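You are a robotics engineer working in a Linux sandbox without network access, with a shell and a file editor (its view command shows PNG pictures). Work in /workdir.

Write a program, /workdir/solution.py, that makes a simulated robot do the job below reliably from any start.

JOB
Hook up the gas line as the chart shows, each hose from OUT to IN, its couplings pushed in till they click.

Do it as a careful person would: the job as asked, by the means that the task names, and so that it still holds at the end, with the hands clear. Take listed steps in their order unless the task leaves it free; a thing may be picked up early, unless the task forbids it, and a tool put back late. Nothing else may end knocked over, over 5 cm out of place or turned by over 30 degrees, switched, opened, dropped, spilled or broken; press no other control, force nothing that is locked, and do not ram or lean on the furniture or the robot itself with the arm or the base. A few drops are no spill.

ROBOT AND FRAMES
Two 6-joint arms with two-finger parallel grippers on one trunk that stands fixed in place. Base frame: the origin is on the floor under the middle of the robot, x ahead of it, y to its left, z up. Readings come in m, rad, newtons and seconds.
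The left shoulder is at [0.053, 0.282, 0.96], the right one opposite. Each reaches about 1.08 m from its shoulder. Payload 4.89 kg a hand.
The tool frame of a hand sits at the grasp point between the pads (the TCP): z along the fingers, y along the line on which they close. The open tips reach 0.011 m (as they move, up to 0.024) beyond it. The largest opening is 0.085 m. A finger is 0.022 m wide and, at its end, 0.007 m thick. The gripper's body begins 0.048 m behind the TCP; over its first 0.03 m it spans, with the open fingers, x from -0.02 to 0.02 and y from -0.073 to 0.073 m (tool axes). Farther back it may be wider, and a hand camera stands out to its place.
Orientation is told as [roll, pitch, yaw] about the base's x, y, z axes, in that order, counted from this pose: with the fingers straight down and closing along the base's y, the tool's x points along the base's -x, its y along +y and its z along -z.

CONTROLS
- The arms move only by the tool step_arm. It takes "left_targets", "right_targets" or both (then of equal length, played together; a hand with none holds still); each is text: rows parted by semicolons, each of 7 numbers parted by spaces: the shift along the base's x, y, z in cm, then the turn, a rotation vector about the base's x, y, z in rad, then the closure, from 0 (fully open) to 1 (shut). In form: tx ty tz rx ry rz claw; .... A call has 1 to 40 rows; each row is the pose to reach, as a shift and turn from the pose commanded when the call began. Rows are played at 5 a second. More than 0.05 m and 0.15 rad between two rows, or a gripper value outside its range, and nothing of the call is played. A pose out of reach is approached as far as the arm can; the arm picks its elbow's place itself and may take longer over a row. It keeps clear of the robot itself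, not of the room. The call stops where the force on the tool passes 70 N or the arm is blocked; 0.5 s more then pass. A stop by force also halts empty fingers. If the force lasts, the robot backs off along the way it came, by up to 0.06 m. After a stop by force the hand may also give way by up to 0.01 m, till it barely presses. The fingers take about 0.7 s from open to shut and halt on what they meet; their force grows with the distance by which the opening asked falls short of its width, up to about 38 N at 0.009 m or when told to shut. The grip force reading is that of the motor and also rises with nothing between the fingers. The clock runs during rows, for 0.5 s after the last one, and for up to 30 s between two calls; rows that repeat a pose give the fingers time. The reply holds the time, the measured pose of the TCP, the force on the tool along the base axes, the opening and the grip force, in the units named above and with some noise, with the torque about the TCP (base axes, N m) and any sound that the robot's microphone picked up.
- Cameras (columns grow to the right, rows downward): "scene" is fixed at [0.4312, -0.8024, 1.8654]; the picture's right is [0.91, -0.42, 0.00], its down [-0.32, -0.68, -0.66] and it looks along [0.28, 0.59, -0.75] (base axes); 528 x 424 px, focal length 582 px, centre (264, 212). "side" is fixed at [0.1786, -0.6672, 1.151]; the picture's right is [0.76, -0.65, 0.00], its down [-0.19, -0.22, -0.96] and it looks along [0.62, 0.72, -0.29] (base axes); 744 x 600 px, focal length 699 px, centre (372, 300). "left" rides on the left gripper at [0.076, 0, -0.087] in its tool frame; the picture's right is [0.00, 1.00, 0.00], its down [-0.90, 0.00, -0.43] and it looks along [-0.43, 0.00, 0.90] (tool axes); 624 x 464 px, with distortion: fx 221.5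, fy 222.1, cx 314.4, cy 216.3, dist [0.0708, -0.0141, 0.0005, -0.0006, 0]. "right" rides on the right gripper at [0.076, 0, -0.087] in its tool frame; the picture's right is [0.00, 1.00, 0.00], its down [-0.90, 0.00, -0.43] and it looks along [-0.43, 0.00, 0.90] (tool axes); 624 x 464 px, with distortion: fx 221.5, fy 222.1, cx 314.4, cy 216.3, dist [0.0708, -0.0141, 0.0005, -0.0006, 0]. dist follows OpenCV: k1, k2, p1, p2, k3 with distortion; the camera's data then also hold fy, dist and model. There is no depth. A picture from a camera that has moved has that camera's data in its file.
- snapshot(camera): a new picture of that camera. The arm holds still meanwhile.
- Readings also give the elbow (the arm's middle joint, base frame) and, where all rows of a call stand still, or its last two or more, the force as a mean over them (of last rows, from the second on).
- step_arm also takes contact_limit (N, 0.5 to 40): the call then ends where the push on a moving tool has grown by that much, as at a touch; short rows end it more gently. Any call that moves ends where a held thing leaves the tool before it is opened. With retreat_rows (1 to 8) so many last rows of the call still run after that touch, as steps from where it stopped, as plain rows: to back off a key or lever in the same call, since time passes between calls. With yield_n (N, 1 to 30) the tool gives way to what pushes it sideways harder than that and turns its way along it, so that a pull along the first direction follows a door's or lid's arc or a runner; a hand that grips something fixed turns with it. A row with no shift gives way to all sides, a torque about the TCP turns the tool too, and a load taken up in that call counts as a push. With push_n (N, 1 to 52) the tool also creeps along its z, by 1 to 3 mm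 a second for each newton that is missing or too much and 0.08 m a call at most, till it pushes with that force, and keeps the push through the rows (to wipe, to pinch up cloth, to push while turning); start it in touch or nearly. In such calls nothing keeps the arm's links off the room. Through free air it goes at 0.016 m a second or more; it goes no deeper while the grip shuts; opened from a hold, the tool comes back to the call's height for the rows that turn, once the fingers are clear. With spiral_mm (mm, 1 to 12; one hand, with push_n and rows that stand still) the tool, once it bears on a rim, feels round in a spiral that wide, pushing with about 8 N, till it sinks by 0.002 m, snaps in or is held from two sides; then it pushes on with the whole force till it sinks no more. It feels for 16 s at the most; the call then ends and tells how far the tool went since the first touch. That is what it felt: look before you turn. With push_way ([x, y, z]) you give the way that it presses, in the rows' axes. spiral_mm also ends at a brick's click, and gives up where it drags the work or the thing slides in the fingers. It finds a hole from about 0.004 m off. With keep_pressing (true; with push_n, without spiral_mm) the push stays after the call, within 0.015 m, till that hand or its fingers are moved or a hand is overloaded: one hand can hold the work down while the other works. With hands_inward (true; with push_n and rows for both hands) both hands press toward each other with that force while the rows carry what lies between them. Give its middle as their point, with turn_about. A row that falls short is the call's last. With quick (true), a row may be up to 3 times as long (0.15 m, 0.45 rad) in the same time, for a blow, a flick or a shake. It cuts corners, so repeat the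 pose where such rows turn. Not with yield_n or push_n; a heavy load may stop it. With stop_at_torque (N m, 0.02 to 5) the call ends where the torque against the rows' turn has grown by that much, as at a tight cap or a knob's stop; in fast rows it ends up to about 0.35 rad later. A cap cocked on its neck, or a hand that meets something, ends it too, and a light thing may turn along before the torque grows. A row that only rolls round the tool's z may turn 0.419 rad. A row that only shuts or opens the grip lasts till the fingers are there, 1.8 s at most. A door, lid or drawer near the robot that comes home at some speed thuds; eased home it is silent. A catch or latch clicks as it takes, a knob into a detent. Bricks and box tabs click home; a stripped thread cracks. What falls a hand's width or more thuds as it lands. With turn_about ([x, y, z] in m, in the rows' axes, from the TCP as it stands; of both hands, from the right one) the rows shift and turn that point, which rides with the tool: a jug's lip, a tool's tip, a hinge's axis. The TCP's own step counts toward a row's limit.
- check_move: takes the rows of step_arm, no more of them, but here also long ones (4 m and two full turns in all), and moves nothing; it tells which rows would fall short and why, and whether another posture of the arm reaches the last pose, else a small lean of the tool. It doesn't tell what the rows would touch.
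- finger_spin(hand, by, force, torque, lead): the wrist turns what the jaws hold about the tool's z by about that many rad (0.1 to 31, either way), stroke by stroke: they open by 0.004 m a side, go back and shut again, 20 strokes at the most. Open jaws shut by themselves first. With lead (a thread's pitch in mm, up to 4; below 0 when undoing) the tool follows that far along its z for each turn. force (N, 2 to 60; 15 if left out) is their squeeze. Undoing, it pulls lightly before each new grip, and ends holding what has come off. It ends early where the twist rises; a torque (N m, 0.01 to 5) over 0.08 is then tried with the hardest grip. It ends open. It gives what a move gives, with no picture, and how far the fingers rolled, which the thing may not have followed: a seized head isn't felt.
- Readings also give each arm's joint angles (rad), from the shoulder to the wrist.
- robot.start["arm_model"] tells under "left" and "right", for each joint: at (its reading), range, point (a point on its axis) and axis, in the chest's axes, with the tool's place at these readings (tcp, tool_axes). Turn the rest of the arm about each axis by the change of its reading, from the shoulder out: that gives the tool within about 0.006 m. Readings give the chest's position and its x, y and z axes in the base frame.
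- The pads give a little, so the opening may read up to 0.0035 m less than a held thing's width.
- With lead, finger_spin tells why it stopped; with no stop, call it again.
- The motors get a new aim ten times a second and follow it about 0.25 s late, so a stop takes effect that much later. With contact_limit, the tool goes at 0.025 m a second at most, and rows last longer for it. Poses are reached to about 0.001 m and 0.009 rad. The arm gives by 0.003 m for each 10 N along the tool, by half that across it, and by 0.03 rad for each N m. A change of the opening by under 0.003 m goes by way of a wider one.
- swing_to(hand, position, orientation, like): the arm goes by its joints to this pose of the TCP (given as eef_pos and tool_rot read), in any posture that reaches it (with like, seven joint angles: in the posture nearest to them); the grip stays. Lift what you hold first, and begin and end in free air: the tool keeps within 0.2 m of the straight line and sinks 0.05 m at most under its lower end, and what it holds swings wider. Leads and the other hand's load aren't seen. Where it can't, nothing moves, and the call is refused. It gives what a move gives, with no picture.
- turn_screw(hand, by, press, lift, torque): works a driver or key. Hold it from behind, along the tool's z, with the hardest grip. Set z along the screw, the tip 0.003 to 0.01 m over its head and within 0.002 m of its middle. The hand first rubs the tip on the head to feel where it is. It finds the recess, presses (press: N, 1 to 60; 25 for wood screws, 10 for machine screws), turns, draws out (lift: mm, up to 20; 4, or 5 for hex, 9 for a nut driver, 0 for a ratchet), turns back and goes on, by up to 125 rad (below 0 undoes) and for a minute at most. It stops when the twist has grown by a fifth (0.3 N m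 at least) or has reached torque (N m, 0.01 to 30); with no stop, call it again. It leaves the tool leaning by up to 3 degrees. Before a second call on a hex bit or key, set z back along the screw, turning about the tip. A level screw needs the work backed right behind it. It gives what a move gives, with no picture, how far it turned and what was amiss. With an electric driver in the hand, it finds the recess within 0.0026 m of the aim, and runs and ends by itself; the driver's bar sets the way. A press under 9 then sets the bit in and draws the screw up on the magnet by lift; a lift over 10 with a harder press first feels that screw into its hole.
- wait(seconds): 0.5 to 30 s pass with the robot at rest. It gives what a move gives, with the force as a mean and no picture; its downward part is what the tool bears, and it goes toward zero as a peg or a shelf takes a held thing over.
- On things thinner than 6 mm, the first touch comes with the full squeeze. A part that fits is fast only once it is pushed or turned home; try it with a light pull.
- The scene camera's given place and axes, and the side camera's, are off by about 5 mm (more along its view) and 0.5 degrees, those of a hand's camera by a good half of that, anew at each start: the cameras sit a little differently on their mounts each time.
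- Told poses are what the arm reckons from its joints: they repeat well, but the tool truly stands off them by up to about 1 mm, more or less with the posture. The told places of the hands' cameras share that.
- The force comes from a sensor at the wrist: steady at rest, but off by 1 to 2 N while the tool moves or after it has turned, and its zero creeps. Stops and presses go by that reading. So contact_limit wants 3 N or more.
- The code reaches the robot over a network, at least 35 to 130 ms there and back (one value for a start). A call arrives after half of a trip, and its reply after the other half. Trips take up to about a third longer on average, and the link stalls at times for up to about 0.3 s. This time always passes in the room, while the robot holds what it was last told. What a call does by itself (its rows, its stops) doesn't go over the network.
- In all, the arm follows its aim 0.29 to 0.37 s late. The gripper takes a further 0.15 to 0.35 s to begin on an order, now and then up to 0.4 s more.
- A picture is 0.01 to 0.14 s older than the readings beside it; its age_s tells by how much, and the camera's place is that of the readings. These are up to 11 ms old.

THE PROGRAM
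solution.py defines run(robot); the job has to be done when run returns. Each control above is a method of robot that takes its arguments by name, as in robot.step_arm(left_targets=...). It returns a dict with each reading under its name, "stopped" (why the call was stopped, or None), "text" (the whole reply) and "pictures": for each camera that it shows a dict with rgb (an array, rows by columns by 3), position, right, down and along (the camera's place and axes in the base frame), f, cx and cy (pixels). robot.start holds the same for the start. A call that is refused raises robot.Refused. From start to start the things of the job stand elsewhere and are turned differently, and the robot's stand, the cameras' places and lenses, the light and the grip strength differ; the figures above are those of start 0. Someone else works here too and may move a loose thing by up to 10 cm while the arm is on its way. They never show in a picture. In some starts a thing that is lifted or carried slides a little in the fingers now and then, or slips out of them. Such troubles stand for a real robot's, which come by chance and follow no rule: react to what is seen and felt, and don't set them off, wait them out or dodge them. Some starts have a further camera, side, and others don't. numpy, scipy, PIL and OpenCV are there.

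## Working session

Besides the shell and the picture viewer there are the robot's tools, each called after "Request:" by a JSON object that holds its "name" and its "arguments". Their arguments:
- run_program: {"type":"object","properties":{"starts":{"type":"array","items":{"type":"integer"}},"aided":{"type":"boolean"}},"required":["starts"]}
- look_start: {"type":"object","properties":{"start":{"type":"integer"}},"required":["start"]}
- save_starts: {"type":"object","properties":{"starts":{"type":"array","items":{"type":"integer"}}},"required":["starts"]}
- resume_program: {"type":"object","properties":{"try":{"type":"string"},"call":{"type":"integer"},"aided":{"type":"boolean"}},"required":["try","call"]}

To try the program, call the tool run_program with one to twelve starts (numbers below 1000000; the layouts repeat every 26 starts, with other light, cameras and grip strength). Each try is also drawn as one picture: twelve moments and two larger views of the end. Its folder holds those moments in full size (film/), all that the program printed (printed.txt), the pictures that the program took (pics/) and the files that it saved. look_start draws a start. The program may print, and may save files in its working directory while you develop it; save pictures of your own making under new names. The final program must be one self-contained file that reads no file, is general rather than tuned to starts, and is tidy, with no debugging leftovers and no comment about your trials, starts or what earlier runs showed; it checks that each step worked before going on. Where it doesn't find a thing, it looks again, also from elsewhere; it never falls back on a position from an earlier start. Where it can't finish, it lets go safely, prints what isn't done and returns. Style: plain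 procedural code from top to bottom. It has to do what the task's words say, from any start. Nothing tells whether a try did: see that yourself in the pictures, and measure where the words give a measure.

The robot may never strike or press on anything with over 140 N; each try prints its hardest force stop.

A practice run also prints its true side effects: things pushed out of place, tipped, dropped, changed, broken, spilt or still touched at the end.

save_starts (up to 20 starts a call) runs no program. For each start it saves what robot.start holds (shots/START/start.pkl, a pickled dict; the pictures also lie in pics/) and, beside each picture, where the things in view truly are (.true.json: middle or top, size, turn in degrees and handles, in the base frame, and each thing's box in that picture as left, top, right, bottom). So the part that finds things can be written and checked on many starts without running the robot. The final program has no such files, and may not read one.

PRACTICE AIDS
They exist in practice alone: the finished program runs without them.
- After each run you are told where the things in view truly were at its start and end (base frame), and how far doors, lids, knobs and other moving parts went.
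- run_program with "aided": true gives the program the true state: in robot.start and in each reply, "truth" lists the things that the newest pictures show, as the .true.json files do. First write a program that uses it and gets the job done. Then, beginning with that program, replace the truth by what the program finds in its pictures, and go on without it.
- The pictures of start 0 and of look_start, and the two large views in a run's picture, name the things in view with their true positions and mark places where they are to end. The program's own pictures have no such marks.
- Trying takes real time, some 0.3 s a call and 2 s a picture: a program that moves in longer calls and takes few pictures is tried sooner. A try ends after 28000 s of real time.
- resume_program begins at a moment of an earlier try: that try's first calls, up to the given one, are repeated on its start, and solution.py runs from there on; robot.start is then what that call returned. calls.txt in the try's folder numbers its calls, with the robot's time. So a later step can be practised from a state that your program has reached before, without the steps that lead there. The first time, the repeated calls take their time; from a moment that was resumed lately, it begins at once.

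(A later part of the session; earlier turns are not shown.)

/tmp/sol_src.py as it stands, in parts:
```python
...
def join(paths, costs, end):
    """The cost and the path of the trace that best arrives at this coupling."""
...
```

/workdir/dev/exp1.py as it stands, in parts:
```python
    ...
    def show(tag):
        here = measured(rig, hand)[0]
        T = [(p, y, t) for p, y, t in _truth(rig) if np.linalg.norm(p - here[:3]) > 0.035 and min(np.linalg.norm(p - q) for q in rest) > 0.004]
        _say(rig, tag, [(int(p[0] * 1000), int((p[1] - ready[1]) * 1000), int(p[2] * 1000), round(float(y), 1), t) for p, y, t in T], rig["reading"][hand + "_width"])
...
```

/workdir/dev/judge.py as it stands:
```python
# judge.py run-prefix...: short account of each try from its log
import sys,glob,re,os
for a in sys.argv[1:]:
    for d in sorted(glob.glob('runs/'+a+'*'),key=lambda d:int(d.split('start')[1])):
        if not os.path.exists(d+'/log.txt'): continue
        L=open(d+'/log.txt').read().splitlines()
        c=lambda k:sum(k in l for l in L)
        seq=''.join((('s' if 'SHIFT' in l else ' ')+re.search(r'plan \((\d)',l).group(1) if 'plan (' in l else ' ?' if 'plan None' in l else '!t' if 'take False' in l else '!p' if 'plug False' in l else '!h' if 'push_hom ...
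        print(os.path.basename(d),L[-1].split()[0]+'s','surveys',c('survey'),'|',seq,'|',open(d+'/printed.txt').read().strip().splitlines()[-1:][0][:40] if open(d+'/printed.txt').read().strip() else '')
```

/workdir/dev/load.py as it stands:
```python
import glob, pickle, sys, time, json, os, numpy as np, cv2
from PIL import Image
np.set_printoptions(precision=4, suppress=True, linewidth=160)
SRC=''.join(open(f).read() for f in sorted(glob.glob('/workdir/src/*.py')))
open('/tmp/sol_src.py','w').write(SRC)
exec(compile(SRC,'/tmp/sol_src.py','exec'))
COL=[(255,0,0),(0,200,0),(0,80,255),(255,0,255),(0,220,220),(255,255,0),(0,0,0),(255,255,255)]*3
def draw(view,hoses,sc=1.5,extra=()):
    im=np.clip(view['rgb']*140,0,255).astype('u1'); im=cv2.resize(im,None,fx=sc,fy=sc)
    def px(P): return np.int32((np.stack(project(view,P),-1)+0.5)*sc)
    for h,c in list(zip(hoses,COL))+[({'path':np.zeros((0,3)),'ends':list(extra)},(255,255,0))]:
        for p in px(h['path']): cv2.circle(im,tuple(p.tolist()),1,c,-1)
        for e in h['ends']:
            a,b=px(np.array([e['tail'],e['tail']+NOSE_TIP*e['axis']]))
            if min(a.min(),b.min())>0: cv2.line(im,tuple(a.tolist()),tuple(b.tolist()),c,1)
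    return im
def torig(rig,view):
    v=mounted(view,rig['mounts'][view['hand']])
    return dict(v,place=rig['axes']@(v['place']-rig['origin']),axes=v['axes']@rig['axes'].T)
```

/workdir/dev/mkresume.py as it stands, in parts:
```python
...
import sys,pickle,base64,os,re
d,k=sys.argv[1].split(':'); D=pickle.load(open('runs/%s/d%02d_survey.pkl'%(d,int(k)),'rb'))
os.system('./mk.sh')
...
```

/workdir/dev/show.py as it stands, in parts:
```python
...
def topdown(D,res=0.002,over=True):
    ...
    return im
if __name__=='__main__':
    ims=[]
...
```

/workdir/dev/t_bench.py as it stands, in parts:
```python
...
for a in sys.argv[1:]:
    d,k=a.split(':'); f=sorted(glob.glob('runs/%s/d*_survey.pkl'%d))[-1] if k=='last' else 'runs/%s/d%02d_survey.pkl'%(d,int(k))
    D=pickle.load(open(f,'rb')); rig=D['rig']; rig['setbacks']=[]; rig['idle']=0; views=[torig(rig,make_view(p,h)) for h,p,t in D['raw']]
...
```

Request:
{"name": "run_program", "arguments": {"starts": [121,123,5,130,133,148,152,135,131,137,154,146]}}

```text
start 121: the program ran to its end; ended at 477 s after 237 calls; force stops 0; side effects: none; picture: runs/022_start121/film.png
truly, at the start (base frame, m): amber hose middle [0.694, 0.393, 0.729]; hose coupling middle [0.814, 0.426, 0.733], turned -97.0 degrees; hose coupling middle [0.802, 0.331, 0.733], turned -97.0 degrees; amber hose middle [0.705, 0.213, 0.729]; hose coupling middle [0.772, 0.107, 0.733], turned -171.0 degrees; hose coupling middle [0.677, 0.092, 0.733], turned -171.0 degrees; amber hose middle [0.913, -0.329, 0.729]; hose coupling middle [1.011, -0.252, 0.733], turned -75.0 degrees; hose coupling middle [1.036, -0.345, 0.733], turned -75.0 degrees; amber hose middle [0.792, -0.194, 0.729]; hose coupling middle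 [0.734, -0.083, 0.733], turned 5.0 degrees; hose coupling middle [0.83, -0.074, 0.733], turned 5.0 degrees
truly, at the end (base frame, m): amber hose middle [0.751, 0.177, 0.75]; hose coupling middle [0.857, 0.28, 0.767], turned -90.0 degrees; hose coupling middle [0.857, 0.074, 0.767], turned -90.0 degrees; amber hose middle [0.747, 0.107, 0.746]; hose coupling middle [0.857, 0.189, 0.767], turned -90.0 degrees; hose coupling middle [0.857, 0.026, 0.767], turned -90.0 degrees; amber hose middle [0.745, -0.135, 0.748]; hose coupling middle [0.856, -0.065, 0.767], turned -91.0 degrees; hose coupling middle [0.857, -0.204, 0.767], turned -90.0 degrees; amber hose middle [0.771, -0.007, 0.756]; hose coupling middle [0.857, 0.141, 0.767], turned -89.0 degrees; hose coupling middle [0.857, -0.156, 0.767], turned -90.0 degrees; notebook middle [1.13, 0.52, 0.731], turned -86.0 degrees
The gas line is hooked up as the chart shows.

start 123: the program ran to its end; ended at 394 s after 191 calls; force stops 0; side effects: none; picture: runs/022_start123/film.png
truly, at the start (base frame, m): amber hose middle [0.749, 0.5, 0.729]; hose coupling middle [0.873, 0.516, 0.733], turned -105.0 degrees; hose coupling middle [0.848, 0.423, 0.733], turned -105.0 degrees; amber hose middle [0.783, 0.269, 0.729]; hose coupling middle [0.782, 0.144, 0.733], turned 157.0 degrees; hose coupling middle [0.694, 0.181, 0.733], turned 157.0 degrees; amber hose middle [0.684, -0.281, 0.729]; hose coupling middle [0.809, -0.287, 0.733], turned -115.0 degrees; hose coupling middle [0.768, -0.373, 0.733], turned -115.0 degrees; amber hose middle [0.715, -0.028, 0.729]; hose coupling middle [0.7, 0.096, 0.733], turned -16.0 degrees; hose coupling middle [0.792, 0.07, 0.733], turned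 -16.0 degrees
truly, at the end (base frame, m): amber hose middle [0.751, 0.176, 0.751]; hose coupling middle [0.857, 0.28, 0.767], turned -90.0 degrees; hose coupling middle [0.857, 0.074, 0.767], turned -90.0 degrees; amber hose middle [0.747, 0.107, 0.746]; hose coupling middle [0.857, 0.189, 0.767], turned -90.0 degrees; hose coupling middle [0.857, 0.026, 0.767], turned -90.0 degrees; amber hose middle [0.745, -0.133, 0.747]; hose coupling middle [0.857, -0.065, 0.767], turned -90.0 degrees; hose coupling middle [0.857, -0.204, 0.767], turned -90.0 degrees; amber hose middle [0.772, -0.007, 0.749]; hose coupling middle [0.857, 0.141, 0.767], turned -89.0 degrees; hose coupling middle [0.857, -0.156, 0.767], turned -91.0 degrees; notebook middle [1.13, 0.52, 0.731], turned -86.0 degrees
The gas line is hooked up as the chart shows.

start 5: the program ran to its end; ended at 866 s after 453 calls; force stops 0; side effects: none; picture: runs/022_start5/film.png
truly, at the start (base frame, m): amber hose middle [0.738, 0.302, 0.731]; hose coupling middle [0.818, 0.395, 0.733], turned -64.0 degrees; hose coupling middle [0.864, 0.312, 0.733], turned -65.0 degrees; amber hose middle [0.685, 0.208, 0.731]; hose coupling middle [0.784, 0.133, 0.733], turned -150.0 degrees; hose coupling middle [0.702, 0.083, 0.733], turned -151.0 degrees; amber hose middle [0.828, -0.396, 0.729]; hose coupling middle [0.936, -0.333, 0.733], turned -83.0 degrees; hose coupling middle [0.949, -0.428, 0.733], turned -83.0 degrees; amber hose middle [0.685, -0.12, 0.729]; hose coupling middle [0.633, -0.006, 0.733], turned 2.0 degrees; hose coupling middle [0.729, -0.003, 0.733], turned 2.0 degrees
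truly, at the end (base frame, m): amber hose middle [0.752, 0.126, 0.747]; hose coupling middle [0.857, 0.23, 0.767], turned -90.0 degrees; hose coupling middle [0.856, 0.024, 0.767], turned -89.0 degrees; amber hose middle [0.751, 0.049, 0.752]; hose coupling middle [0.857, 0.139, 0.767], turned -90.0 degrees; hose coupling middle [0.857, -0.024, 0.767], turned -89.0 degrees; amber hose middle [0.745, -0.186, 0.748]; hose coupling middle [0.856, -0.115, 0.768], turned -90.0 degrees; hose coupling middle [0.857, -0.254, 0.767], turned -90.0 degrees; amber hose middle [0.771, -0.054, 0.749]; hose coupling middle [0.856, 0.091, 0.767], turned -89.0 degrees; hose coupling middle [0.857, -0.205, 0.767], turned -92.0 degrees; notebook middle [1.13, 0.47, 0.731], turned -86.0 degrees
The gas line is hooked up as the chart shows.

start 130: the program ran to its end; ended at 391 s after 189 calls; force stops 0; side effects: none; picture: runs/022_start130/film.png
truly, at the start (base frame, m): amber hose middle [0.723, 0.448, 0.729]; hose coupling middle [0.839, 0.495, 0.733], turned -91.0 degrees; hose coupling middle [0.838, 0.399, 0.733], turned -91.0 degrees; amber hose middle [0.683, 0.286, 0.729]; hose coupling middle [0.779, 0.205, 0.733], turned -153.0 degrees; hose coupling middle [0.694, 0.161, 0.733], turned -153.0 degrees; amber hose middle [0.724, -0.323, 0.729]; hose coupling middle [0.844, -0.286, 0.733], turned -95.0 degrees; hose coupling middle [0.835, -0.381, 0.733], turned -95.0 degrees; amber hose middle [0.768, -0.136, 0.729]; hose coupling middle [0.661, -0.072, 0.733], turned 36.0 degrees; hose coupling middle [0.738, -0.015, 0.733], turned 36.0 degrees
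truly, at the end (base frame, m): amber hose middle [0.751, 0.175, 0.753]; hose coupling middle [0.857, 0.28, 0.767], turned -90.0 degrees; hose coupling middle [0.857, 0.074, 0.767], turned -90.0 degrees; amber hose middle [0.747, 0.107, 0.746]; hose coupling middle [0.857, 0.189, 0.767], turned -90.0 degrees; hose coupling middle [0.857, 0.026, 0.767], turned -90.0 degrees; amber hose middle [0.745, -0.133, 0.748]; hose coupling middle [0.857, -0.065, 0.767], turned -90.0 degrees; hose coupling middle [0.857, -0.204, 0.767], turned -90.0 degrees; amber hose middle [0.771, -0.007, 0.754]; hose coupling middle [0.857, 0.141, 0.767], turned -89.0 degrees; hose coupling middle [0.857, -0.156, 0.767], turned -91.0 degrees; notebook middle [1.13, 0.52, 0.731], turned -86.0 degrees
The gas line is hooked up as the chart shows.

start 133: the program ran to its end; ended at 464 s after 240 calls; force stops 0; side effects: none; picture: runs/022_start133/film.png
truly, at the start (base frame, m): amber hose middle [0.748, 0.421, 0.729]; hose coupling middle [0.852, 0.489, 0.733], turned -79.0 degrees; hose coupling middle [0.87, 0.395, 0.733], turned -79.0 degrees; amber hose middle [0.726, 0.184, 0.729]; hose coupling middle [0.79, 0.076, 0.733], turned -172.0 degrees; hose coupling middle [0.695, 0.063, 0.733], turned -172.0 degrees; amber hose middle [0.68, -0.354, 0.729]; hose coupling middle [0.778, -0.277, 0.733], turned -74.0 degrees; hose coupling middle [0.804, -0.369, 0.733], turned -74.0 degrees; amber hose middle [0.802, -0.146, 0.729]; hose coupling middle [0.732, -0.043, 0.733], turned 11.0 degrees; hose coupling middle [0.827, -0.024, 0.733], turned 11.0 degrees
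truly, at the end (base frame, m): amber hose middle [0.751, 0.177, 0.75]; hose coupling middle [0.857, 0.28, 0.767], turned -89.0 degrees; hose coupling middle [0.857, 0.074, 0.767], turned -90.0 degrees; amber hose middle [0.747, 0.108, 0.746]; hose coupling middle [0.857, 0.189, 0.767], turned -90.0 degrees; hose coupling middle [0.857, 0.026, 0.767], turned -90.0 degrees; amber hose middle [0.745, -0.132, 0.748]; hose coupling middle [0.857, -0.065, 0.767], turned -90.0 degrees; hose coupling middle [0.856, -0.204, 0.766], turned -90.0 degrees; amber hose middle [0.771, -0.007, 0.756]; hose coupling middle [0.857, 0.141, 0.767], turned -89.0 degrees; hose coupling middle [0.857, -0.156, 0.767], turned -91.0 degrees; notebook middle [1.13, 0.52, 0.731], turned -86.0 degrees
The gas line is hooked up as the chart shows.

start 148: the program ran to its end; ended at 570 s after 264 calls; force stops 0; side effects: none; picture: runs/022_start148/film.png
truly, at the start (base frame, m): amber hose middle [0.819, 0.352, 0.732]; hose coupling middle [0.907, 0.44, 0.733], turned -66.0 degrees; hose coupling middle [0.945, 0.353, 0.733], turned -70.0 degrees; amber hose middle [0.809, 0.264, 0.729]; hose coupling middle [0.838, 0.143, 0.733], turned 171.0 degrees; hose coupling middle [0.743, 0.158, 0.733], turned 172.0 degrees; amber hose middle [0.766, -0.348, 0.729]; hose coupling middle [0.89, -0.325, 0.733], turned -102.0 degrees; hose coupling middle [0.869, -0.419, 0.733], turned -102.0 degrees; amber hose middle [0.776, -0.089, 0.729]; hose coupling middle [0.69, 0.002, 0.733], turned 21.0 degrees; hose coupling middle [0.78, 0.036, 0.733], turned 21.0 degrees
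truly, at the end (base frame, m): amber hose middle [0.751, 0.126, 0.751]; hose coupling middle [0.857, 0.23, 0.767], turned -90.0 degrees; hose coupling middle [0.857, 0.024, 0.767], turned -90.0 degrees; amber hose middle [0.747, 0.057, 0.747]; hose coupling middle [0.857, 0.139, 0.767], turned -90.0 degrees; hose coupling middle [0.857, -0.024, 0.767], turned -90.0 degrees; amber hose middle [0.745, -0.184, 0.748]; hose coupling middle [0.857, -0.115, 0.767], turned -90.0 degrees; hose coupling middle [0.857, -0.254, 0.768], turned -90.0 degrees; amber hose middle [0.772, -0.057, 0.751]; hose coupling middle [0.857, 0.091, 0.767], turned -90.0 degrees; hose coupling middle [0.857, -0.206, 0.767], turned -91.0 degrees; notebook middle [1.13, 0.47, 0.731], turned -86.0 degrees
The gas line is hooked up as the chart shows.

start 152: the program ran to its end; ended at 525 s after 251 calls; force stops 0; side effects: none; picture: runs/022_start152/film.png
truly, at the start (base frame, m): amber hose middle [0.747, 0.448, 0.729]; hose coupling middle [0.868, 0.482, 0.733], turned -97.0 degrees; hose coupling middle [0.856, 0.387, 0.733], turned -97.0 degrees; amber hose middle [0.718, 0.213, 0.729]; hose coupling middle [0.814, 0.132, 0.733], turned -153.0 degrees; hose coupling middle [0.729, 0.088, 0.733], turned -153.0 degrees; amber hose middle [0.7, -0.309, 0.729]; hose coupling middle [0.809, -0.288, 0.733], turned -104.0 degrees; hose coupling middle [0.819, -0.325, 0.733], turned -78.0 degrees; amber hose middle [0.773, -0.156, 0.729]; hose coupling middle [0.674, -0.08, 0.733], turned 30.0 degrees; hose coupling middle [0.757, -0.033, 0.733], turned 30.0 degrees
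truly, at the end (base frame, m): amber hose middle [0.751, 0.175, 0.752]; hose coupling middle [0.857, 0.28, 0.767], turned -90.0 degrees; hose coupling middle [0.857, 0.074, 0.767], turned -90.0 degrees; amber hose middle [0.747, 0.108, 0.746]; hose coupling middle [0.857, 0.189, 0.767], turned -90.0 degrees; hose coupling middle [0.857, 0.026, 0.767], turned -90.0 degrees; amber hose middle [0.745, -0.133, 0.748]; hose coupling middle [0.857, -0.065, 0.767], turned -90.0 degrees; hose coupling middle [0.857, -0.204, 0.767], turned -90.0 degrees; amber hose middle [0.769, -0.007, 0.752]; hose coupling middle [0.856, 0.141, 0.766], turned -89.0 degrees; hose coupling middle [0.855, -0.155, 0.767], turned -91.0 degrees; notebook middle [1.13, 0.52, 0.731], turned -86.0 degrees
The gas line is hooked up as the chart shows.

start 135: the program ran to its end; ended at 735 s after 381 calls; force stops 0; side effects: none; picture: runs/022_start135/film.png
truly, at the start (base frame, m): amber hose middle [0.738, 0.302, 0.731]; hose coupling middle [0.818, 0.395, 0.733], turned -64.0 degrees; hose coupling middle [0.864, 0.312, 0.733], turned -65.0 degrees; amber hose middle [0.685, 0.208, 0.731]; hose coupling middle [0.784, 0.133, 0.733], turned -150.0 degrees; hose coupling middle [0.702, 0.083, 0.733], turned -151.0 degrees; amber hose middle [0.828, -0.396, 0.729]; hose coupling middle [0.936, -0.333, 0.733], turned -83.0 degrees; hose coupling middle [0.949, -0.428, 0.733], turned -83.0 degrees; amber hose middle [0.685, -0.12, 0.729]; hose coupling middle [0.633, -0.006, 0.733], turned 2.0 degrees; hose coupling middle [0.729, -0.003, 0.733], turned 2.0 degrees
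truly, at the end (base frame, m): amber hose middle [0.774, 0.131, 0.765]; hose coupling middle [0.856, 0.229, 0.768], turned 92.0 degrees; hose coupling middle [0.856, 0.024, 0.767], turned -90.0 degrees; amber hose middle [0.767, 0.085, 0.776]; hose coupling middle [0.857, 0.139, 0.767], turned -91.0 degrees; hose coupling middle [0.857, -0.024, 0.767], turned -91.0 degrees; amber hose middle [0.745, -0.186, 0.747]; hose coupling middle [0.857, -0.115, 0.767], turned -90.0 degrees; hose coupling middle [0.857, -0.254, 0.767], turned -90.0 degrees; amber hose middle [0.773, -0.057, 0.746]; hose coupling middle [0.857, 0.091, 0.767], turned -89.0 degrees; hose coupling middle [0.857, -0.206, 0.767], turned -91.0 degrees; notebook middle [1.13, 0.47, 0.731], turned -86.0 degrees
The gas line is hooked up as the chart shows.

start 131: the program ran to its end; ended at 480 s after 239 calls; force stops 0; side effects: none; picture: runs/022_start131/film.png
truly, at the start (base frame, m): amber hose middle [0.662, 0.365, 0.729]; hose coupling middle [0.753, 0.451, 0.733], turned -69.0 degrees; hose coupling middle [0.787, 0.361, 0.733], turned -69.0 degrees; amber hose middle [0.784, 0.089, 0.729]; hose coupling middle [0.837, -0.024, 0.733], turned -177.0 degrees; hose coupling middle [0.741, -0.028, 0.733], turned -177.0 degrees; amber hose middle [0.717, -0.34, 0.73]; hose coupling middle [0.824, -0.278, 0.734], turned -82.0 degrees; hose coupling middle [0.838, -0.371, 0.733], turned -83.0 degrees; amber hose middle [0.733, -0.241, 0.731]; hose coupling middle [0.723, -0.114, 0.733], turned -16.0 degrees; hose coupling middle [0.811, -0.148, 0.733], turned -19.0 degrees
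truly, at the end (base frame, m): amber hose middle [0.751, 0.177, 0.75]; hose coupling middle [0.857, 0.28, 0.767], turned -90.0 degrees; hose coupling middle [0.857, 0.074, 0.767], turned -90.0 degrees; amber hose middle [0.747, 0.108, 0.746]; hose coupling middle [0.857, 0.189, 0.767], turned -90.0 degrees; hose coupling middle [0.857, 0.026, 0.767], turned -90.0 degrees; amber hose middle [0.745, -0.131, 0.748]; hose coupling middle [0.857, -0.065, 0.767], turned -90.0 degrees; hose coupling middle [0.857, -0.204, 0.767], turned -91.0 degrees; amber hose middle [0.77, -0.008, 0.755]; hose coupling middle [0.857, 0.14, 0.767], turned -88.0 degrees; hose coupling middle [0.857, -0.155, 0.767], turned -92.0 degrees; notebook middle [1.13, 0.52, 0.731], turned -86.0 degrees
The gas line is hooked up as the chart shows.

start 137: the program ran to its end; ended at 541 s after 292 calls; force stops 0; side effects: none; picture: runs/022_start137/film.png
truly, at the start (base frame, m): amber hose middle [0.657, 0.374, 0.731]; hose coupling middle [0.783, 0.416, 0.733], turned -90.0 degrees; hose coupling middle [0.761, 0.314, 0.739], turned -94.0 degrees; amber hose middle [0.715, 0.273, 0.729]; hose coupling middle [0.805, 0.189, 0.733], turned -156.0 degrees; hose coupling middle [0.719, 0.146, 0.733], turned -157.0 degrees; amber hose middle [0.805, -0.318, 0.729]; hose coupling middle [0.93, -0.33, 0.733], turned -118.0 degrees; hose coupling middle [0.885, -0.414, 0.733], turned -118.0 degrees; amber hose middle [0.788, -0.184, 0.729]; hose coupling middle [0.734, -0.092, 0.733], turned 22.0 degrees; hose coupling middle [0.822, -0.056, 0.733], turned 22.0 degrees
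truly, at the end (base frame, m): amber hose middle [0.751, 0.177, 0.751]; hose coupling middle [0.857, 0.28, 0.767], turned -90.0 degrees; hose coupling middle [0.857, 0.074, 0.767], turned -90.0 degrees; amber hose middle [0.747, 0.108, 0.746]; hose coupling middle [0.857, 0.189, 0.767], turned -90.0 degrees; hose coupling middle [0.857, 0.026, 0.767], turned -90.0 degrees; amber hose middle [0.745, -0.132, 0.749]; hose coupling middle [0.857, -0.065, 0.767], turned -90.0 degrees; hose coupling middle [0.857, -0.204, 0.767], turned -90.0 degrees; amber hose middle [0.772, -0.002, 0.756]; hose coupling middle [0.857, 0.141, 0.767], turned -89.0 degrees; hose coupling middle [0.857, -0.156, 0.767], turned -91.0 degrees; notebook middle [1.13, 0.52, 0.731], turned -86.0 degrees
The gas line is hooked up as the chart shows.

start 154: the program ran to its end; ended at 448 s after 212 calls; force stops 0; side effects: none; picture: runs/022_start154/film.png
truly, at the start (base frame, m): amber hose middle [0.69, 0.447, 0.729]; hose coupling middle [0.8, 0.507, 0.733], turned -84.0 degrees; hose coupling middle [0.809, 0.411, 0.733], turned -84.0 degrees; amber hose middle [0.738, 0.238, 0.729]; hose coupling middle [0.775, 0.119, 0.733], turned 175.0 degrees; hose coupling middle [0.68, 0.128, 0.733], turned 175.0 degrees; amber hose middle [0.76, -0.361, 0.729]; hose coupling middle [0.869, -0.305, 0.733], turned -86.0 degrees; hose coupling middle [0.88, -0.382, 0.733], turned -78.0 degrees; amber hose middle [0.793, -0.231, 0.729]; hose coupling middle [0.71, -0.136, 0.733], turned 19.0 degrees; hose coupling middle [0.802, -0.107, 0.733], turned 19.0 degrees
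truly, at the end (base frame, m): amber hose middle [0.751, 0.177, 0.751]; hose coupling middle [0.857, 0.28, 0.767], turned -90.0 degrees; hose coupling middle [0.856, 0.074, 0.767], turned -90.0 degrees; amber hose middle [0.747, 0.108, 0.747]; hose coupling middle [0.857, 0.189, 0.767], turned -90.0 degrees; hose coupling middle [0.857, 0.026, 0.767], turned -90.0 degrees; amber hose middle [0.745, -0.133, 0.75]; hose coupling middle [0.857, -0.065, 0.767], turned -90.0 degrees; hose coupling middle [0.856, -0.204, 0.768], turned -90.0 degrees; amber hose middle [0.77, -0.007, 0.756]; hose coupling middle [0.856, 0.141, 0.767], turned -90.0 degrees; hose coupling middle [0.857, -0.156, 0.767], turned -90.0 degrees; notebook middle [1.13, 0.52, 0.731], turned -86.0 degrees
The gas line is hooked up as the chart shows.

start 146: the program ran to its end; ended at 439 s after 222 calls; force stops 0; side effects: none; picture: runs/022_start146/film.png
truly, at the start (base frame, m): amber hose middle [0.665, 0.433, 0.729]; hose coupling middle [0.79, 0.427, 0.733], turned -116.0 degrees; hose coupling middle [0.749, 0.34, 0.733], turned -116.0 degrees; amber hose middle [0.801, 0.272, 0.729]; hose coupling middle [0.788, 0.143, 0.733], turned 155.0 degrees; hose coupling middle [0.708, 0.198, 0.733], turned 153.0 degrees; amber hose middle [0.818, -0.364, 0.729]; hose coupling middle [0.928, -0.305, 0.733], turned -84.0 degrees; hose coupling middle [0.938, -0.4, 0.733], turned -84.0 degrees; amber hose middle [0.783, -0.182, 0.729]; hose coupling middle [0.736, -0.066, 0.733], turned -1.0 degrees; hose coupling middle [0.832, -0.067, 0.733], turned -1.0 degrees
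truly, at the end (base frame, m): amber hose middle [0.751, 0.177, 0.75]; hose coupling middle [0.857, 0.28, 0.767], turned -90.0 degrees; hose coupling middle [0.857, 0.074, 0.767], turned -90.0 degrees; amber hose middle [0.747, 0.108, 0.746]; hose coupling middle [0.857, 0.189, 0.767], turned -90.0 degrees; hose coupling middle [0.857, 0.026, 0.767], turned -90.0 degrees; amber hose middle [0.745, -0.132, 0.748]; hose coupling middle [0.857, -0.065, 0.767], turned -90.0 degrees; hose coupling middle [0.857, -0.204, 0.767], turned -90.0 degrees; amber hose middle [0.771, -0.007, 0.756]; hose coupling middle [0.857, 0.141, 0.767], turned -90.0 degrees; hose coupling middle [0.857, -0.156, 0.767], turned -90.0 degrees; notebook middle [1.13, 0.52, 0.731], turned -86.0 degrees
The gas line is hooked up as the chart shows.
```

```bash
cd /workdir && python3 dev/judge.py 022 | cut -d'|' -f1,2 | cut -c1-260; cat > dev/inbore.py <<'E'
import sys,glob,re,numpy as np
for a in sys.argv[1:]:
  S=[];I=[];P=[]
  for d in sorted(glob.glob('runs/'+a+'*')):
    for l in open(d+'/log.txt'):
        if ' slide ' in l: S.append(float(l.split()[-1]))
        if ' inbore ' in l: I.append(eval('+'.join(re.findall(r'\[.*?\]',l))))
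        if ' pushed ' in l:
            P.append(eval('+'.join(re.findall(r'\[.*?\]',l)))+['True' in l])
            if 'False' in l or P[-1][0]<-19.5: print(d[9:],l.strip(),I[-1])
  I,P=np.array(I),np.array(P)
  print('slide pct',np.percentile(S,[50,90,97,100]),len(S)); print('inbore',I.mean(0).round(2),I.std(0).round(2),len(I)); print('pushed',P.mean(0).round(2),P.std(0).round(2))
E
python3 dev/inbore.py 022
```

```text
022_start5 865s surveys 33 |  2 6 4 s1 s1 s1 s1 s1 s1 s1 s1 3 0 1 7 5( slid5.0)!p 5 
022_start121 477s surveys 11 |  4(LOST)!p 1 4 3( slid2.5)( slid2.4) 0 s2 6 2 7 5 
022_start123 394s surveys 9 |  6 2( slid3.4)( slid2.5) 5 7 4( slid3.1)( slid2.7) 1 3( slid3.8)( slid3.7) 0 
022_start130 391s surveys 9 |  4( slid2.2)( slid2.2) 1 6 2 5 7 3 0 
022_start131 480s surveys 11 |  4( slid2.4) 1 3 0 s2 2 6( slid2.2) 5 s7 7 
022_start133 464s surveys 11 |  4 1 3 0 s6 s2 6 2 5 7 
022_start135 734s surveys 28 |  6( slid2.9)( slid2.5) 2 4 s1 s1 s1 s1 s1 s1 1 3 0 7 5 
022_start137 541s surveys 13 |  4( slid4.1)!p 1 4 3 0( slid8.6)!p 0( slid4.2)!p 0 s2 6 2 5 7 
022_start146 438s surveys 10 |  4 1 3 0 s2 6 2 5 7 
022_start148 570s surveys 12 |  6 2 4 1 7!f!h!h!p 5 7 s3 s3 3 0 
022_start152 525s surveys 12 |  4 1 6 2 5 7 3( slid2.6)( slid4.7)( slid4.7)!p s3 s3 3 0 
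022_start154 448s surveys 10 |  4 1 3 0 s2 6 2 5 7 
start135 71     pushed True [-19.8, 1.5, 1.0] [0.0, 0.242] [-24.1, 1.5, 0.9, -0.007, 0.242]
start148 208     pushed True [-19.8, 1.1, 0.9] [0.003, 0.279] [-23.5, 0.8, 1.4, 0.012, 0.267]
start148 290     pushed False [-30.2, 1.7, 0.1] [-0.002, 0.244] [-29.3, 0.9, 3.3, -0.001, 0.163]
start148 292     pushed False [-30.2, 1.9, -0.2] [-0.001, 0.236] [-30.2, 1.7, 0.1, -0.002, 0.244]
start5 650     pushed True [-19.8, 0.5, 0.6] [-0.002, 0.295] [-23.8, 0.9, 1.6, -0.01, 0.271]
slide pct [0.4  2.2  3.89 8.6 ] 191
inbore [-22.48   0.03   0.76   0.     0.27] [1.42 0.84 0.84 0.01 0.02] 86
pushed [-18.68   0.02   0.73   0.     0.27   0.98] [1.88 0.71 0.26 0.   0.02 0.15]
```

```bash
cd /workdir && f(){ awk -v a=$2 -v b=$3 '$1>=a && $1<=b' runs/022_start$1/log.txt | sed "s/\['push_n', 'push_way', 'spiral_mm'\]//; s/the [a-z]* tool went since the first touch//; s/stopped in row [0-9]* ([a-z]* hand)//" | grep -v "feel_in True\|push_home\|unreach" | cut -c1-200; echo; }; f 148 225 312; f 152 335 440;  python3 dev/show.py 022_start135:last 022_start5:last
```

```text
226   d10 close ([0.9, 0.6, -0.3], 9.6, (0.13, 1.01))
246     slide 0.1
265       [-0.033, -0.236, 0.054, -0.0, 0.16] [-6.8, -1.7, -1.9] 0.0156 [': [-0.0003, 0.004, -0.0062]']
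265    feel_in False [-0.033, -0.236, 0.054, -0.0, 0.16] [-6.8, -1.7, -1.9] 0.0156
268     slide 0.0
287       [-0.032, -0.239, 0.063, -0.001, 0.163] [-8.3, -1.8, 1.4] 0.0156 [': [0.0008, 0.0013, 0.0068]']
287     slide 0.0
287     inbore right 7 [-29.3, 0.9, 3.3] [-0.001, 0.163]
290      ['contact_limit'] [-0.035, -0.238, 0.059, -0.002, 0.244] [-4.1, -1.3, 0.3] 0.0156 [" as was asked; the commanded pose now lies on the row's line, as far along as the tool got"]
290     pushed False [-30.2, 1.7, 0.1] [-0.002, 0.244]
290     slide 0.0
290     inbore right 7 [-30.2, 1.7, 0.1] [-0.002, 0.244]
292      ['contact_limit'] [-0.035, -0.238, 0.059, -0.001, 0.236] [-4.1, -0.2, -0.4] 0.0156 [" as was asked; the commanded pose now lies on the row's line, as far along as the tool got"]
292     pushed False [-30.2, 1.9, -0.2] [-0.001, 0.236]
292    plug False [-0.035, -0.238, 0.059, -0.001, 0.236] [-4.1, -0.2, -0.4] 0.0156
312 d11 survey [1, 2, 4, 6] <(32,451,9|0.4|1.0) (69,364,9|0.4|1.0) c8 m47> <(-174,-134,8|1.2|0.9) (-80,-402,9|-0.3|0.9) c9 m46>
312   plan (5, 'right', [-0.174, -0.134, 0.008], 1.19, 0.008, 'plug -0.02') [(5, 0.0), (7, 1.8), (0, 3.5), (3, 0.1)]

338     slide 2.6
348       [-0.027, 0.038, 0.063, -0.016, 0.27] [0.3, -0.8, 0.1] 0.0155 [': [0.0046, 0.0001, 0.0006]', ': sank']
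348     slide 4.7
348     slide 4.7
348    plug False [-0.027, 0.038, 0.063, -0.016, 0.27] [0.3, -0.8, 0.1] 0.0155
359      ['contact_limit'] [-0.085, 0.353, 0.046, -0.11, 0.298] [-0.1, -1.3, 2.2] 0.0155 [" as was asked; the commanded pose now lies on the row's line, as far along as the tool got"]
360    set_down False [-0.086, 0.353, 0.047, -0.11, 0.295] [-0.3, -0.4, -0.3] 0.0155
371 d15 survey [1, 2, 4, 5, 6, 7] <(-85,352,25|0.1|0.9) (-100,356,8|-0.6|0.6) c16 m39>
371   plan (3, 'left', [-0.163, 0.344, 0.018], 0.11, 0.003, 'SHIFT [-0.213, 0.344, 0.024, 0.11, 0.0]') [(3, 0.8), (0, 3.7)]
378   d16 close ([-0.2, 1.4, 0.0], 17.8, None)
402 d17 survey [1, 2, 4, 5, 6, 7] <(-106,359,9|-0.4|0.9) (-134,344,9|0.1|1.0) c8 m47>
402   plan (3, 'left', [-0.215, 0.34, 0.003], -0.05, 0.003, 'SHIFT [-0.215, 0.29, 0.024, -0.048, 0.0]') [(0, 3.8), (3, 1.5)]
409   d18 close ([0.1, 2.0, 0.0], 3.0, None)
434 d19 survey [1, 2, 4, 5, 6, 7] <(-143,368,8|-0.1|1.0) (-135,285,9|-0.1|1.0) c8 m47>
434   plan (3, 'left', [-0.135, 0.285, 0.009], -0.07, 0.008, 'plug 0.1') [(0, 3.4), (3, 2.2)]
```

```bash
cd /workdir && grep "plan\|survey" runs/022_start135/log.txt | sed -n 8,34p | sed 's/<([0-9]*,-[34][0-9][0-9],[^>]*>//; s/\] \[(.*//' | cut -c1-190
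```

```text
144 d8 survey [2, 6]  <(-11,323,8|0.4|0.9) (-57,406,8|0.5|1.0) c10 m45> <(-89,152,8|-1.0|0.8) (-171,102,8|-1.1|0.9) c9 m46>
144   plan (4, 'left', [-0.171, 0.102, 0.008], -1.07, 0.008, 'plug 0.02') [(5, 0.0), (7, 1.8), (1, 1.1), (4, 0.0), (3, 4.7), (0, 5.2)]
197 d10 survey [2, 4, 6] <4 (-91,119,8|0.4|0.9) c13 m31> <(-114,268,8|1.0|1.0) (-68,231,8|1.2|0.9) c10 m45>  <(-82,99,37|-3.1|0.3) (-158,-31,22|-2.8|0.0) c65 m0>
207 d11 survey [2, 4, 6] <4 (-91,118,8|0.4|0.9) c11 m44>  <(-114,268,8|1.0|0.8) (-68,231,8|1.2|0.8) c11 m44>
207   plan (1, 'left', [-0.191, 0.075, 0.003], 0.61, 0.003, 'SHIFT [-0.241, -0.0, 0.024, 0.606, 0.0]') [(1, -8.0), (5, 0.0), (7, 1.8), (0, 2.3), (3, 1.1)]
237 d13 survey [2, 4, 6] <4 (-151,61,9|0.6|0.9) c14 m41> <(-164,189,8|0.9|1.0) (-123,161,8|1.1|1.0) c10 m45> 
246 d14 survey [2, 4, 6] <4 (-150,61,8|0.6|0.9) c12 m43>  <(-164,189,8|0.9|0.9) (-123,161,8|1.1|0.9) c11 m44>
246   plan (1, 'right', [-0.244, -0.036, 0.003], 1.54, 0.003, 'SHIFT [-0.169, 0.114, 0.024, 1.542, 0.0]') [(1, -7.3), (5, 0.0), (7, 2.6), (0, 3.7), (3, 3.6)]
281 d16 survey [2, 4, 6] <4 (-103,218,8|1.0|0.9) c13 m42> <(-156,327,9|1.2|1.0) (-130,317,9|1.7|1.0) c9 m46> 
292 d17 survey [2, 4, 6] <4 (-103,219,8|1.0|0.9) c11 m44> <(-130,317,8|1.7|1.0) (-156,327,8|1.2|1.0) c10 m45> 
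292   plan (1, 'left', [-0.203, 0.07, 0.003], 1.45, 0.003, 'SHIFT [-0.153, 0.045, 0.024, 1.454, 0.0]') [(1, -6.6), (5, 0.0), (7, 1.7), (3, 4.9), (0, 7.1)]
323 d19 survey [2, 4, 6] <4 (-93,174,8|0.8|0.9) c12 m43> <(-119,278,8|1.7|1.0) (-163,301,8|1.4|1.0) c9 m46> 
332 d20 survey [2, 4, 6] <4 (-94,174,8|0.8|0.9) c11 m44>  <(-164,302,8|1.4|0.9) (-119,278,8|1.7|0.9) c9 m46>
332   plan (1, 'left', [-0.208, 0.013, 0.003], -1.16, 0.003, 'SHIFT [-0.158, 0.038, 0.024, -1.155, 0.0]') [(1, -5.9), (5, 0.0), (7, 1.8), (0, 3.4), (3, 1.3)]
364 d22 survey [2, 4, 6] <4 (-64,176,8|0.7|1.0) c12 m43> <(-104,297,8|1.8|1.0) (-167,296,8|1.6|1.0) c9 m46> 
374 d23 survey [2, 4, 6] <4 (-64,176,8|0.7|0.9) c12 m43>  <(-104,297,8|1.8|0.9) (-168,297,8|1.6|1.0) c10 m45>
374   plan (1, 'left', [-0.186, 0.006, 0.003], -0.88, 0.003, 'SHIFT [-0.086, 0.031, 0.024, -0.876, 0.0]') [(1, -5.2), (5, 0.0), (7, 1.8), (3, 1.7), (0, 3.9)]
407 d25 survey [2, 4, 6] <4 (-63,163,8|0.7|0.9) c18 m37> <(-165,287,8|1.6|1.0) (-103,283,9|1.8|1.0) c10 m45> 
416 d26 survey [2, 4, 6] <4 (-63,162,8|0.7|0.9) c20 m16>  <(-103,283,8|1.8|0.9) (-165,288,8|1.6|0.9) c10 m45>
416   plan (1, 'left', [-0.186, 0.004, 0.038], -0.92, 0.003, 'SHIFT [-0.136, 0.029, 0.024, -0.917, 0.0]') [(1, -4.5), (5, 0.0), (7, 1.8), (3, 1.6), (0, 2.8)]
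448 d28 survey [2, 4, 6] <4 (-55,175,8|0.7|1.0) c19 m14> <(-102,272,8|1.7|0.9) (-165,272,9|1.5|1.0) c9 m46>  <(-32,102,42|0.1|0.3) (-70,164,3|0.7|0.0) c53 m0>
458 d29 survey [2, 4, 6] <4 (-55,175,8|0.7|0.9) c21 m34>  <(-103,272,10|1.7|0.8) (-166,273,8|1.5|0.9) c8 m47>
458   plan (1, 'left', [-0.055, 0.175, 0.008], 0.68, 0.008, 'plug None') [(1, -3.8), (5, 0.0), (7, 1.9), (3, 1.7), (0, 3.4)]
503 d31 survey [1, 2, 4, 6] <(-101,272,8|1.7|1.0) (-166,273,9|1.5|1.0) c9 m46> 
514 d32 survey [1, 2, 4, 6] <4 1 c45 m10>  <(-167,274,8|1.5|1.0) (-102,272,12|1.7|0.8) c10 m45>
514   plan (3, 'left', [-0.102, 0.272, 0.012], 1.69, 0.008, 'plug 0.1') [(5, 0.0), (7, 1.7), (0, 2.2), (3, 0.1)]
562 d34 survey [1, 2, 3, 4, 6] <3 (-159,-10,11|-1.4|1.0) c20 m35> 
```

```bash
cd /workdir && python3 - <<'E'
import subprocess
s=open('dev/show.py').read()
exec(s.split("if __name__")[0])
ims=[]
for d,k in [('022_start135',k) for k in (8,11,14,17,23,29,32,34)]+[('022_start135','last')]:
    f=sorted(glob.glob('runs/%s/d*_survey.pkl'%d))[-1] if k=='last' else 'runs/%s/d%02d_survey.pkl'%(d,k)
    im=topdown(pickle.load(open(f,'rb')),0.00125,False)[100:380,80:560].copy(); cv2.putText(im,str(k),(3,14),0,0.5,(255,255,0),1); ims.append(im)
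Image.fromarray(np.vstack([np.hstack(ims[i:i+3]) for i in range(0,9,3)])).save('v/a.png')
E
```

```text
(no output)
```

View /workdir/v/a.png

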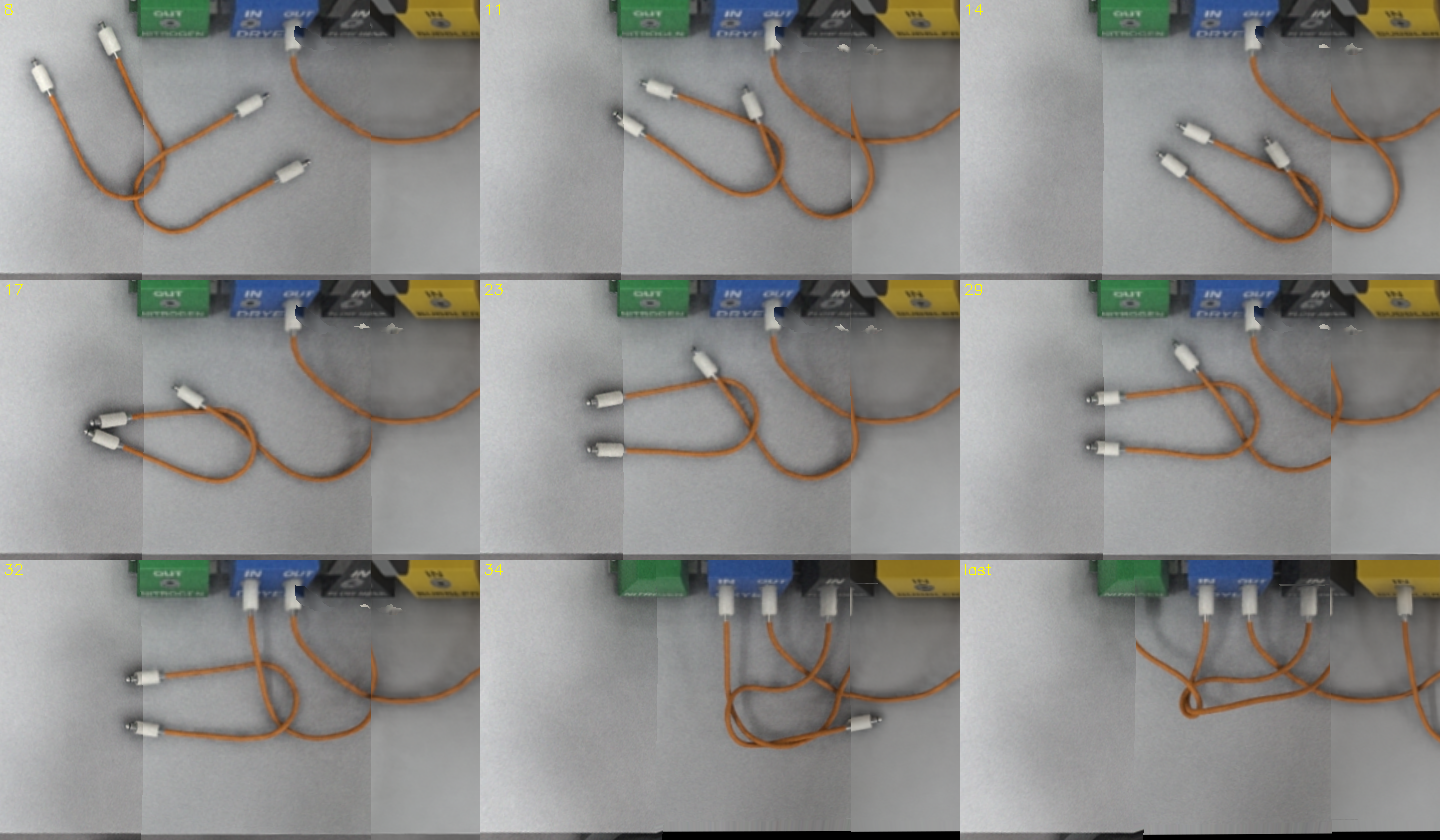

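```bash
cd /workdir; ls; cat mk.sh; wc -l src/*; cat src/10_head.py
```

```text
__pycache__
dev
mk.sh
old
pics
runs
shots
solution.py
src
start0
v
#!/bin/bash
cd /workdir
if [ "$1" = final ]; then cat src/*.py > solution.py; else cat src/*.py dev/debug.py > solution.py; fi
python3 -m py_compile solution.py && wc -l solution.py
   81 src/10_head.py
   97 src/20_cam.py
  160 src/30_ports.py
  252 src/40_hoses.py
  196 src/50_arms.py
  270 src/60_plan.py
  170 src/70_act.py
 1226 total
"""Hook up the gas line: read the chart, then plug each hose into the OUT and IN ports that it shows.

Lengths are in metres. Once the ports are found, all places are in the rig's frame: from the bench under the
middle of the row of ports, x into the units, y to the left, z up. A hand's pose is (x, y, z, yaw, lean).
A coupling is told by its tail (where the tube enters it) and its axis (toward the nose).
"""
import itertools
import re

import cv2
import numpy as np
from scipy.optimize import least_squares
from scipy.spatial.transform import Rotation

HANDS = ("left", "right")
SIDE = {"left": 1.0, "right": -1.0}
INWARD, UP = np.array([1.0, 0.0, 0.0]), np.array([0.0, 0.0, 1.0])

# Hose and coupling; places on a coupling are counted from its tail.
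TUBE_LENGTH, TUBE_RADIUS, BEND_RADIUS = 0.40, 0.003, 0.048
SLEEVE_FROM, SLEEVE_TO, NOSE_TIP, SLEEVE_RADIUS = 0.008, 0.038, 0.052, 0.008
GRIP_AT = 0.020

# Units, their ports and the bench.
RING_RADIUS, BORE_RADIUS, PORT_HEIGHT = 0.012, 0.004, 0.042
UNIT_WIDTH, UNIT_DEPTH, UNIT_HEIGHT, VESSEL_TOP = 0.088, 0.10, 0.071, 0.20
BENCH_FRONT = -0.30

# Half of the part of a hand camera's picture in which its fingers show, in pixels from the centre.
FINGER_ZONE = np.array([(0, 135), (55, 135), (55, 12), (135, 12), (185, 75), (330, 100), (330, 260), (0, 260)])

# Tracing: cell size of the search volume, what a cell counts that no view shows, and the step along the tube.
CELL, UNSEEN, TRACE_STEP = np.array([0.002, 0.002, 0.004]), 0.3, 0.01

# The score of a clearly seen coupling, the worst cost accepted for a hose, and by how much it must beat any other.
CLEAR_SCORE, WORST_TRACE, SURE_MARGIN = 0.55, 45.0, 6.0

# The gripper: tool axes at zero yaw and lean, its fingers, its widest opening and the lean it works with.
DOWN = np.diag([-1.0, 1.0, -1.0])
FINGERTIP, FINGER_WIDTH, FINGER_THICKNESS = 0.0235, 0.022, 0.008
OPENING, LEAN = 0.085, 0.3

# For a sleeve and for a tube: how far the fingers open round it, and how much deeper they reach where it is raised.
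GAPS, DEEPER = {SLEEVE_RADIUS: 0.028, TUBE_RADIUS: 0.019}, {SLEEVE_RADIUS: 0.003, TUBE_RADIUS: 0.008}

# Boxes round the nearly shut hand, in tool axes: middle x, half x, half y, z from, z to.
HAND_BOXES = [(0, 0.011, 0.026, -0.015, 0.023), (0, 0.018, 0.034, -0.025, -0.015), (0, 0.02, 0.056, -0.05, -0.025),
              (0, 0.02, 0.07, -0.10, -0.05), (0, 0.04, 0.044, -0.18, -0.07), (0.085, 0.025, 0.025, -0.125, -0.075),
              (0, 0.06, 0.06, -0.30, -0.18)]
HAND_POINTS = np.array([point for x, dx, dy, z0, z1 in HAND_BOXES for point in itertools.product(
    np.linspace(x - dx, x + dx, 3), np.linspace(-dy, dy, 9), np.linspace(z0, z1, 3))])

# Heights of the hand over the bench: for the close look, carrying a hose, travelling empty, and hoisting a hose.
HOVER, CARRY, TRAVEL, HOIST = 0.10, 0.10, 0.23, 0.355

# A hoisted hose is drawn along the row for a stretch, and lowered when the hand is some lead short of the port.
HOIST_X, HOIST_STRETCH, HOIST_LEADS = -0.11, 0.19, (0.02, 0.06, 0.10)

# Its other end then lies so far behind and beside the place from which it was lowered.
HANGS_BEHIND, HANGS_BESIDE = 0.07, 0.09

# How near and far a loose end lies at rest beside its hose's plugged end.
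TRAILING = (0.08, 0.215)

# How far from its port a nose starts, how far a held coupling hangs low, and how far it may shift in the fingers.
STANDOFF, SAG, MOST_SLIDE = 0.010, 0.0005, 0.004

# The forces that find the bore and that push a coupling home, and how far beyond home the hand aims, since it gives.
FEELING_FORCE, PUSHING_FORCE, OVERPUSH = 8, 25, 0.005

# Where hoses are carried past the ports, what an extra move of a hose counts in planning, and when to give up.
LANE, SHIFT_TROUBLE, MOST_ROUNDS = -0.06, 3.0, 30

# Poses of the left hand, mirrored for the right one. The first is in the base frame, the others in the rig's.
FRONT_VIEW = np.array([0.63, 0.16, 1.03, 0.0, 1.08])
PORT_VIEWS = np.array([[-0.11, 0.21, 0.135, -0.4, 0.6], [-0.09, 0.165, 0.125, 0.45, 0.35],
                       [-0.10, 0.16, 0.24, 0.0, -0.1]])
BENCH_VIEWS = np.array([[-0.04, 0.16, 0.28, 0.0, -0.15], [-0.08, 0.45, 0.245, 1.57, -0.1]])
VIEW_SHIFTS = np.array([[0, 0, 0, 0, 0], [-0.06, 0.05, 0.02, 0, 0], [0.02, 0.09, -0.02, -0.2, 0],
                        [-0.10, 0.01, 0.06, 0.2, 0]])
```

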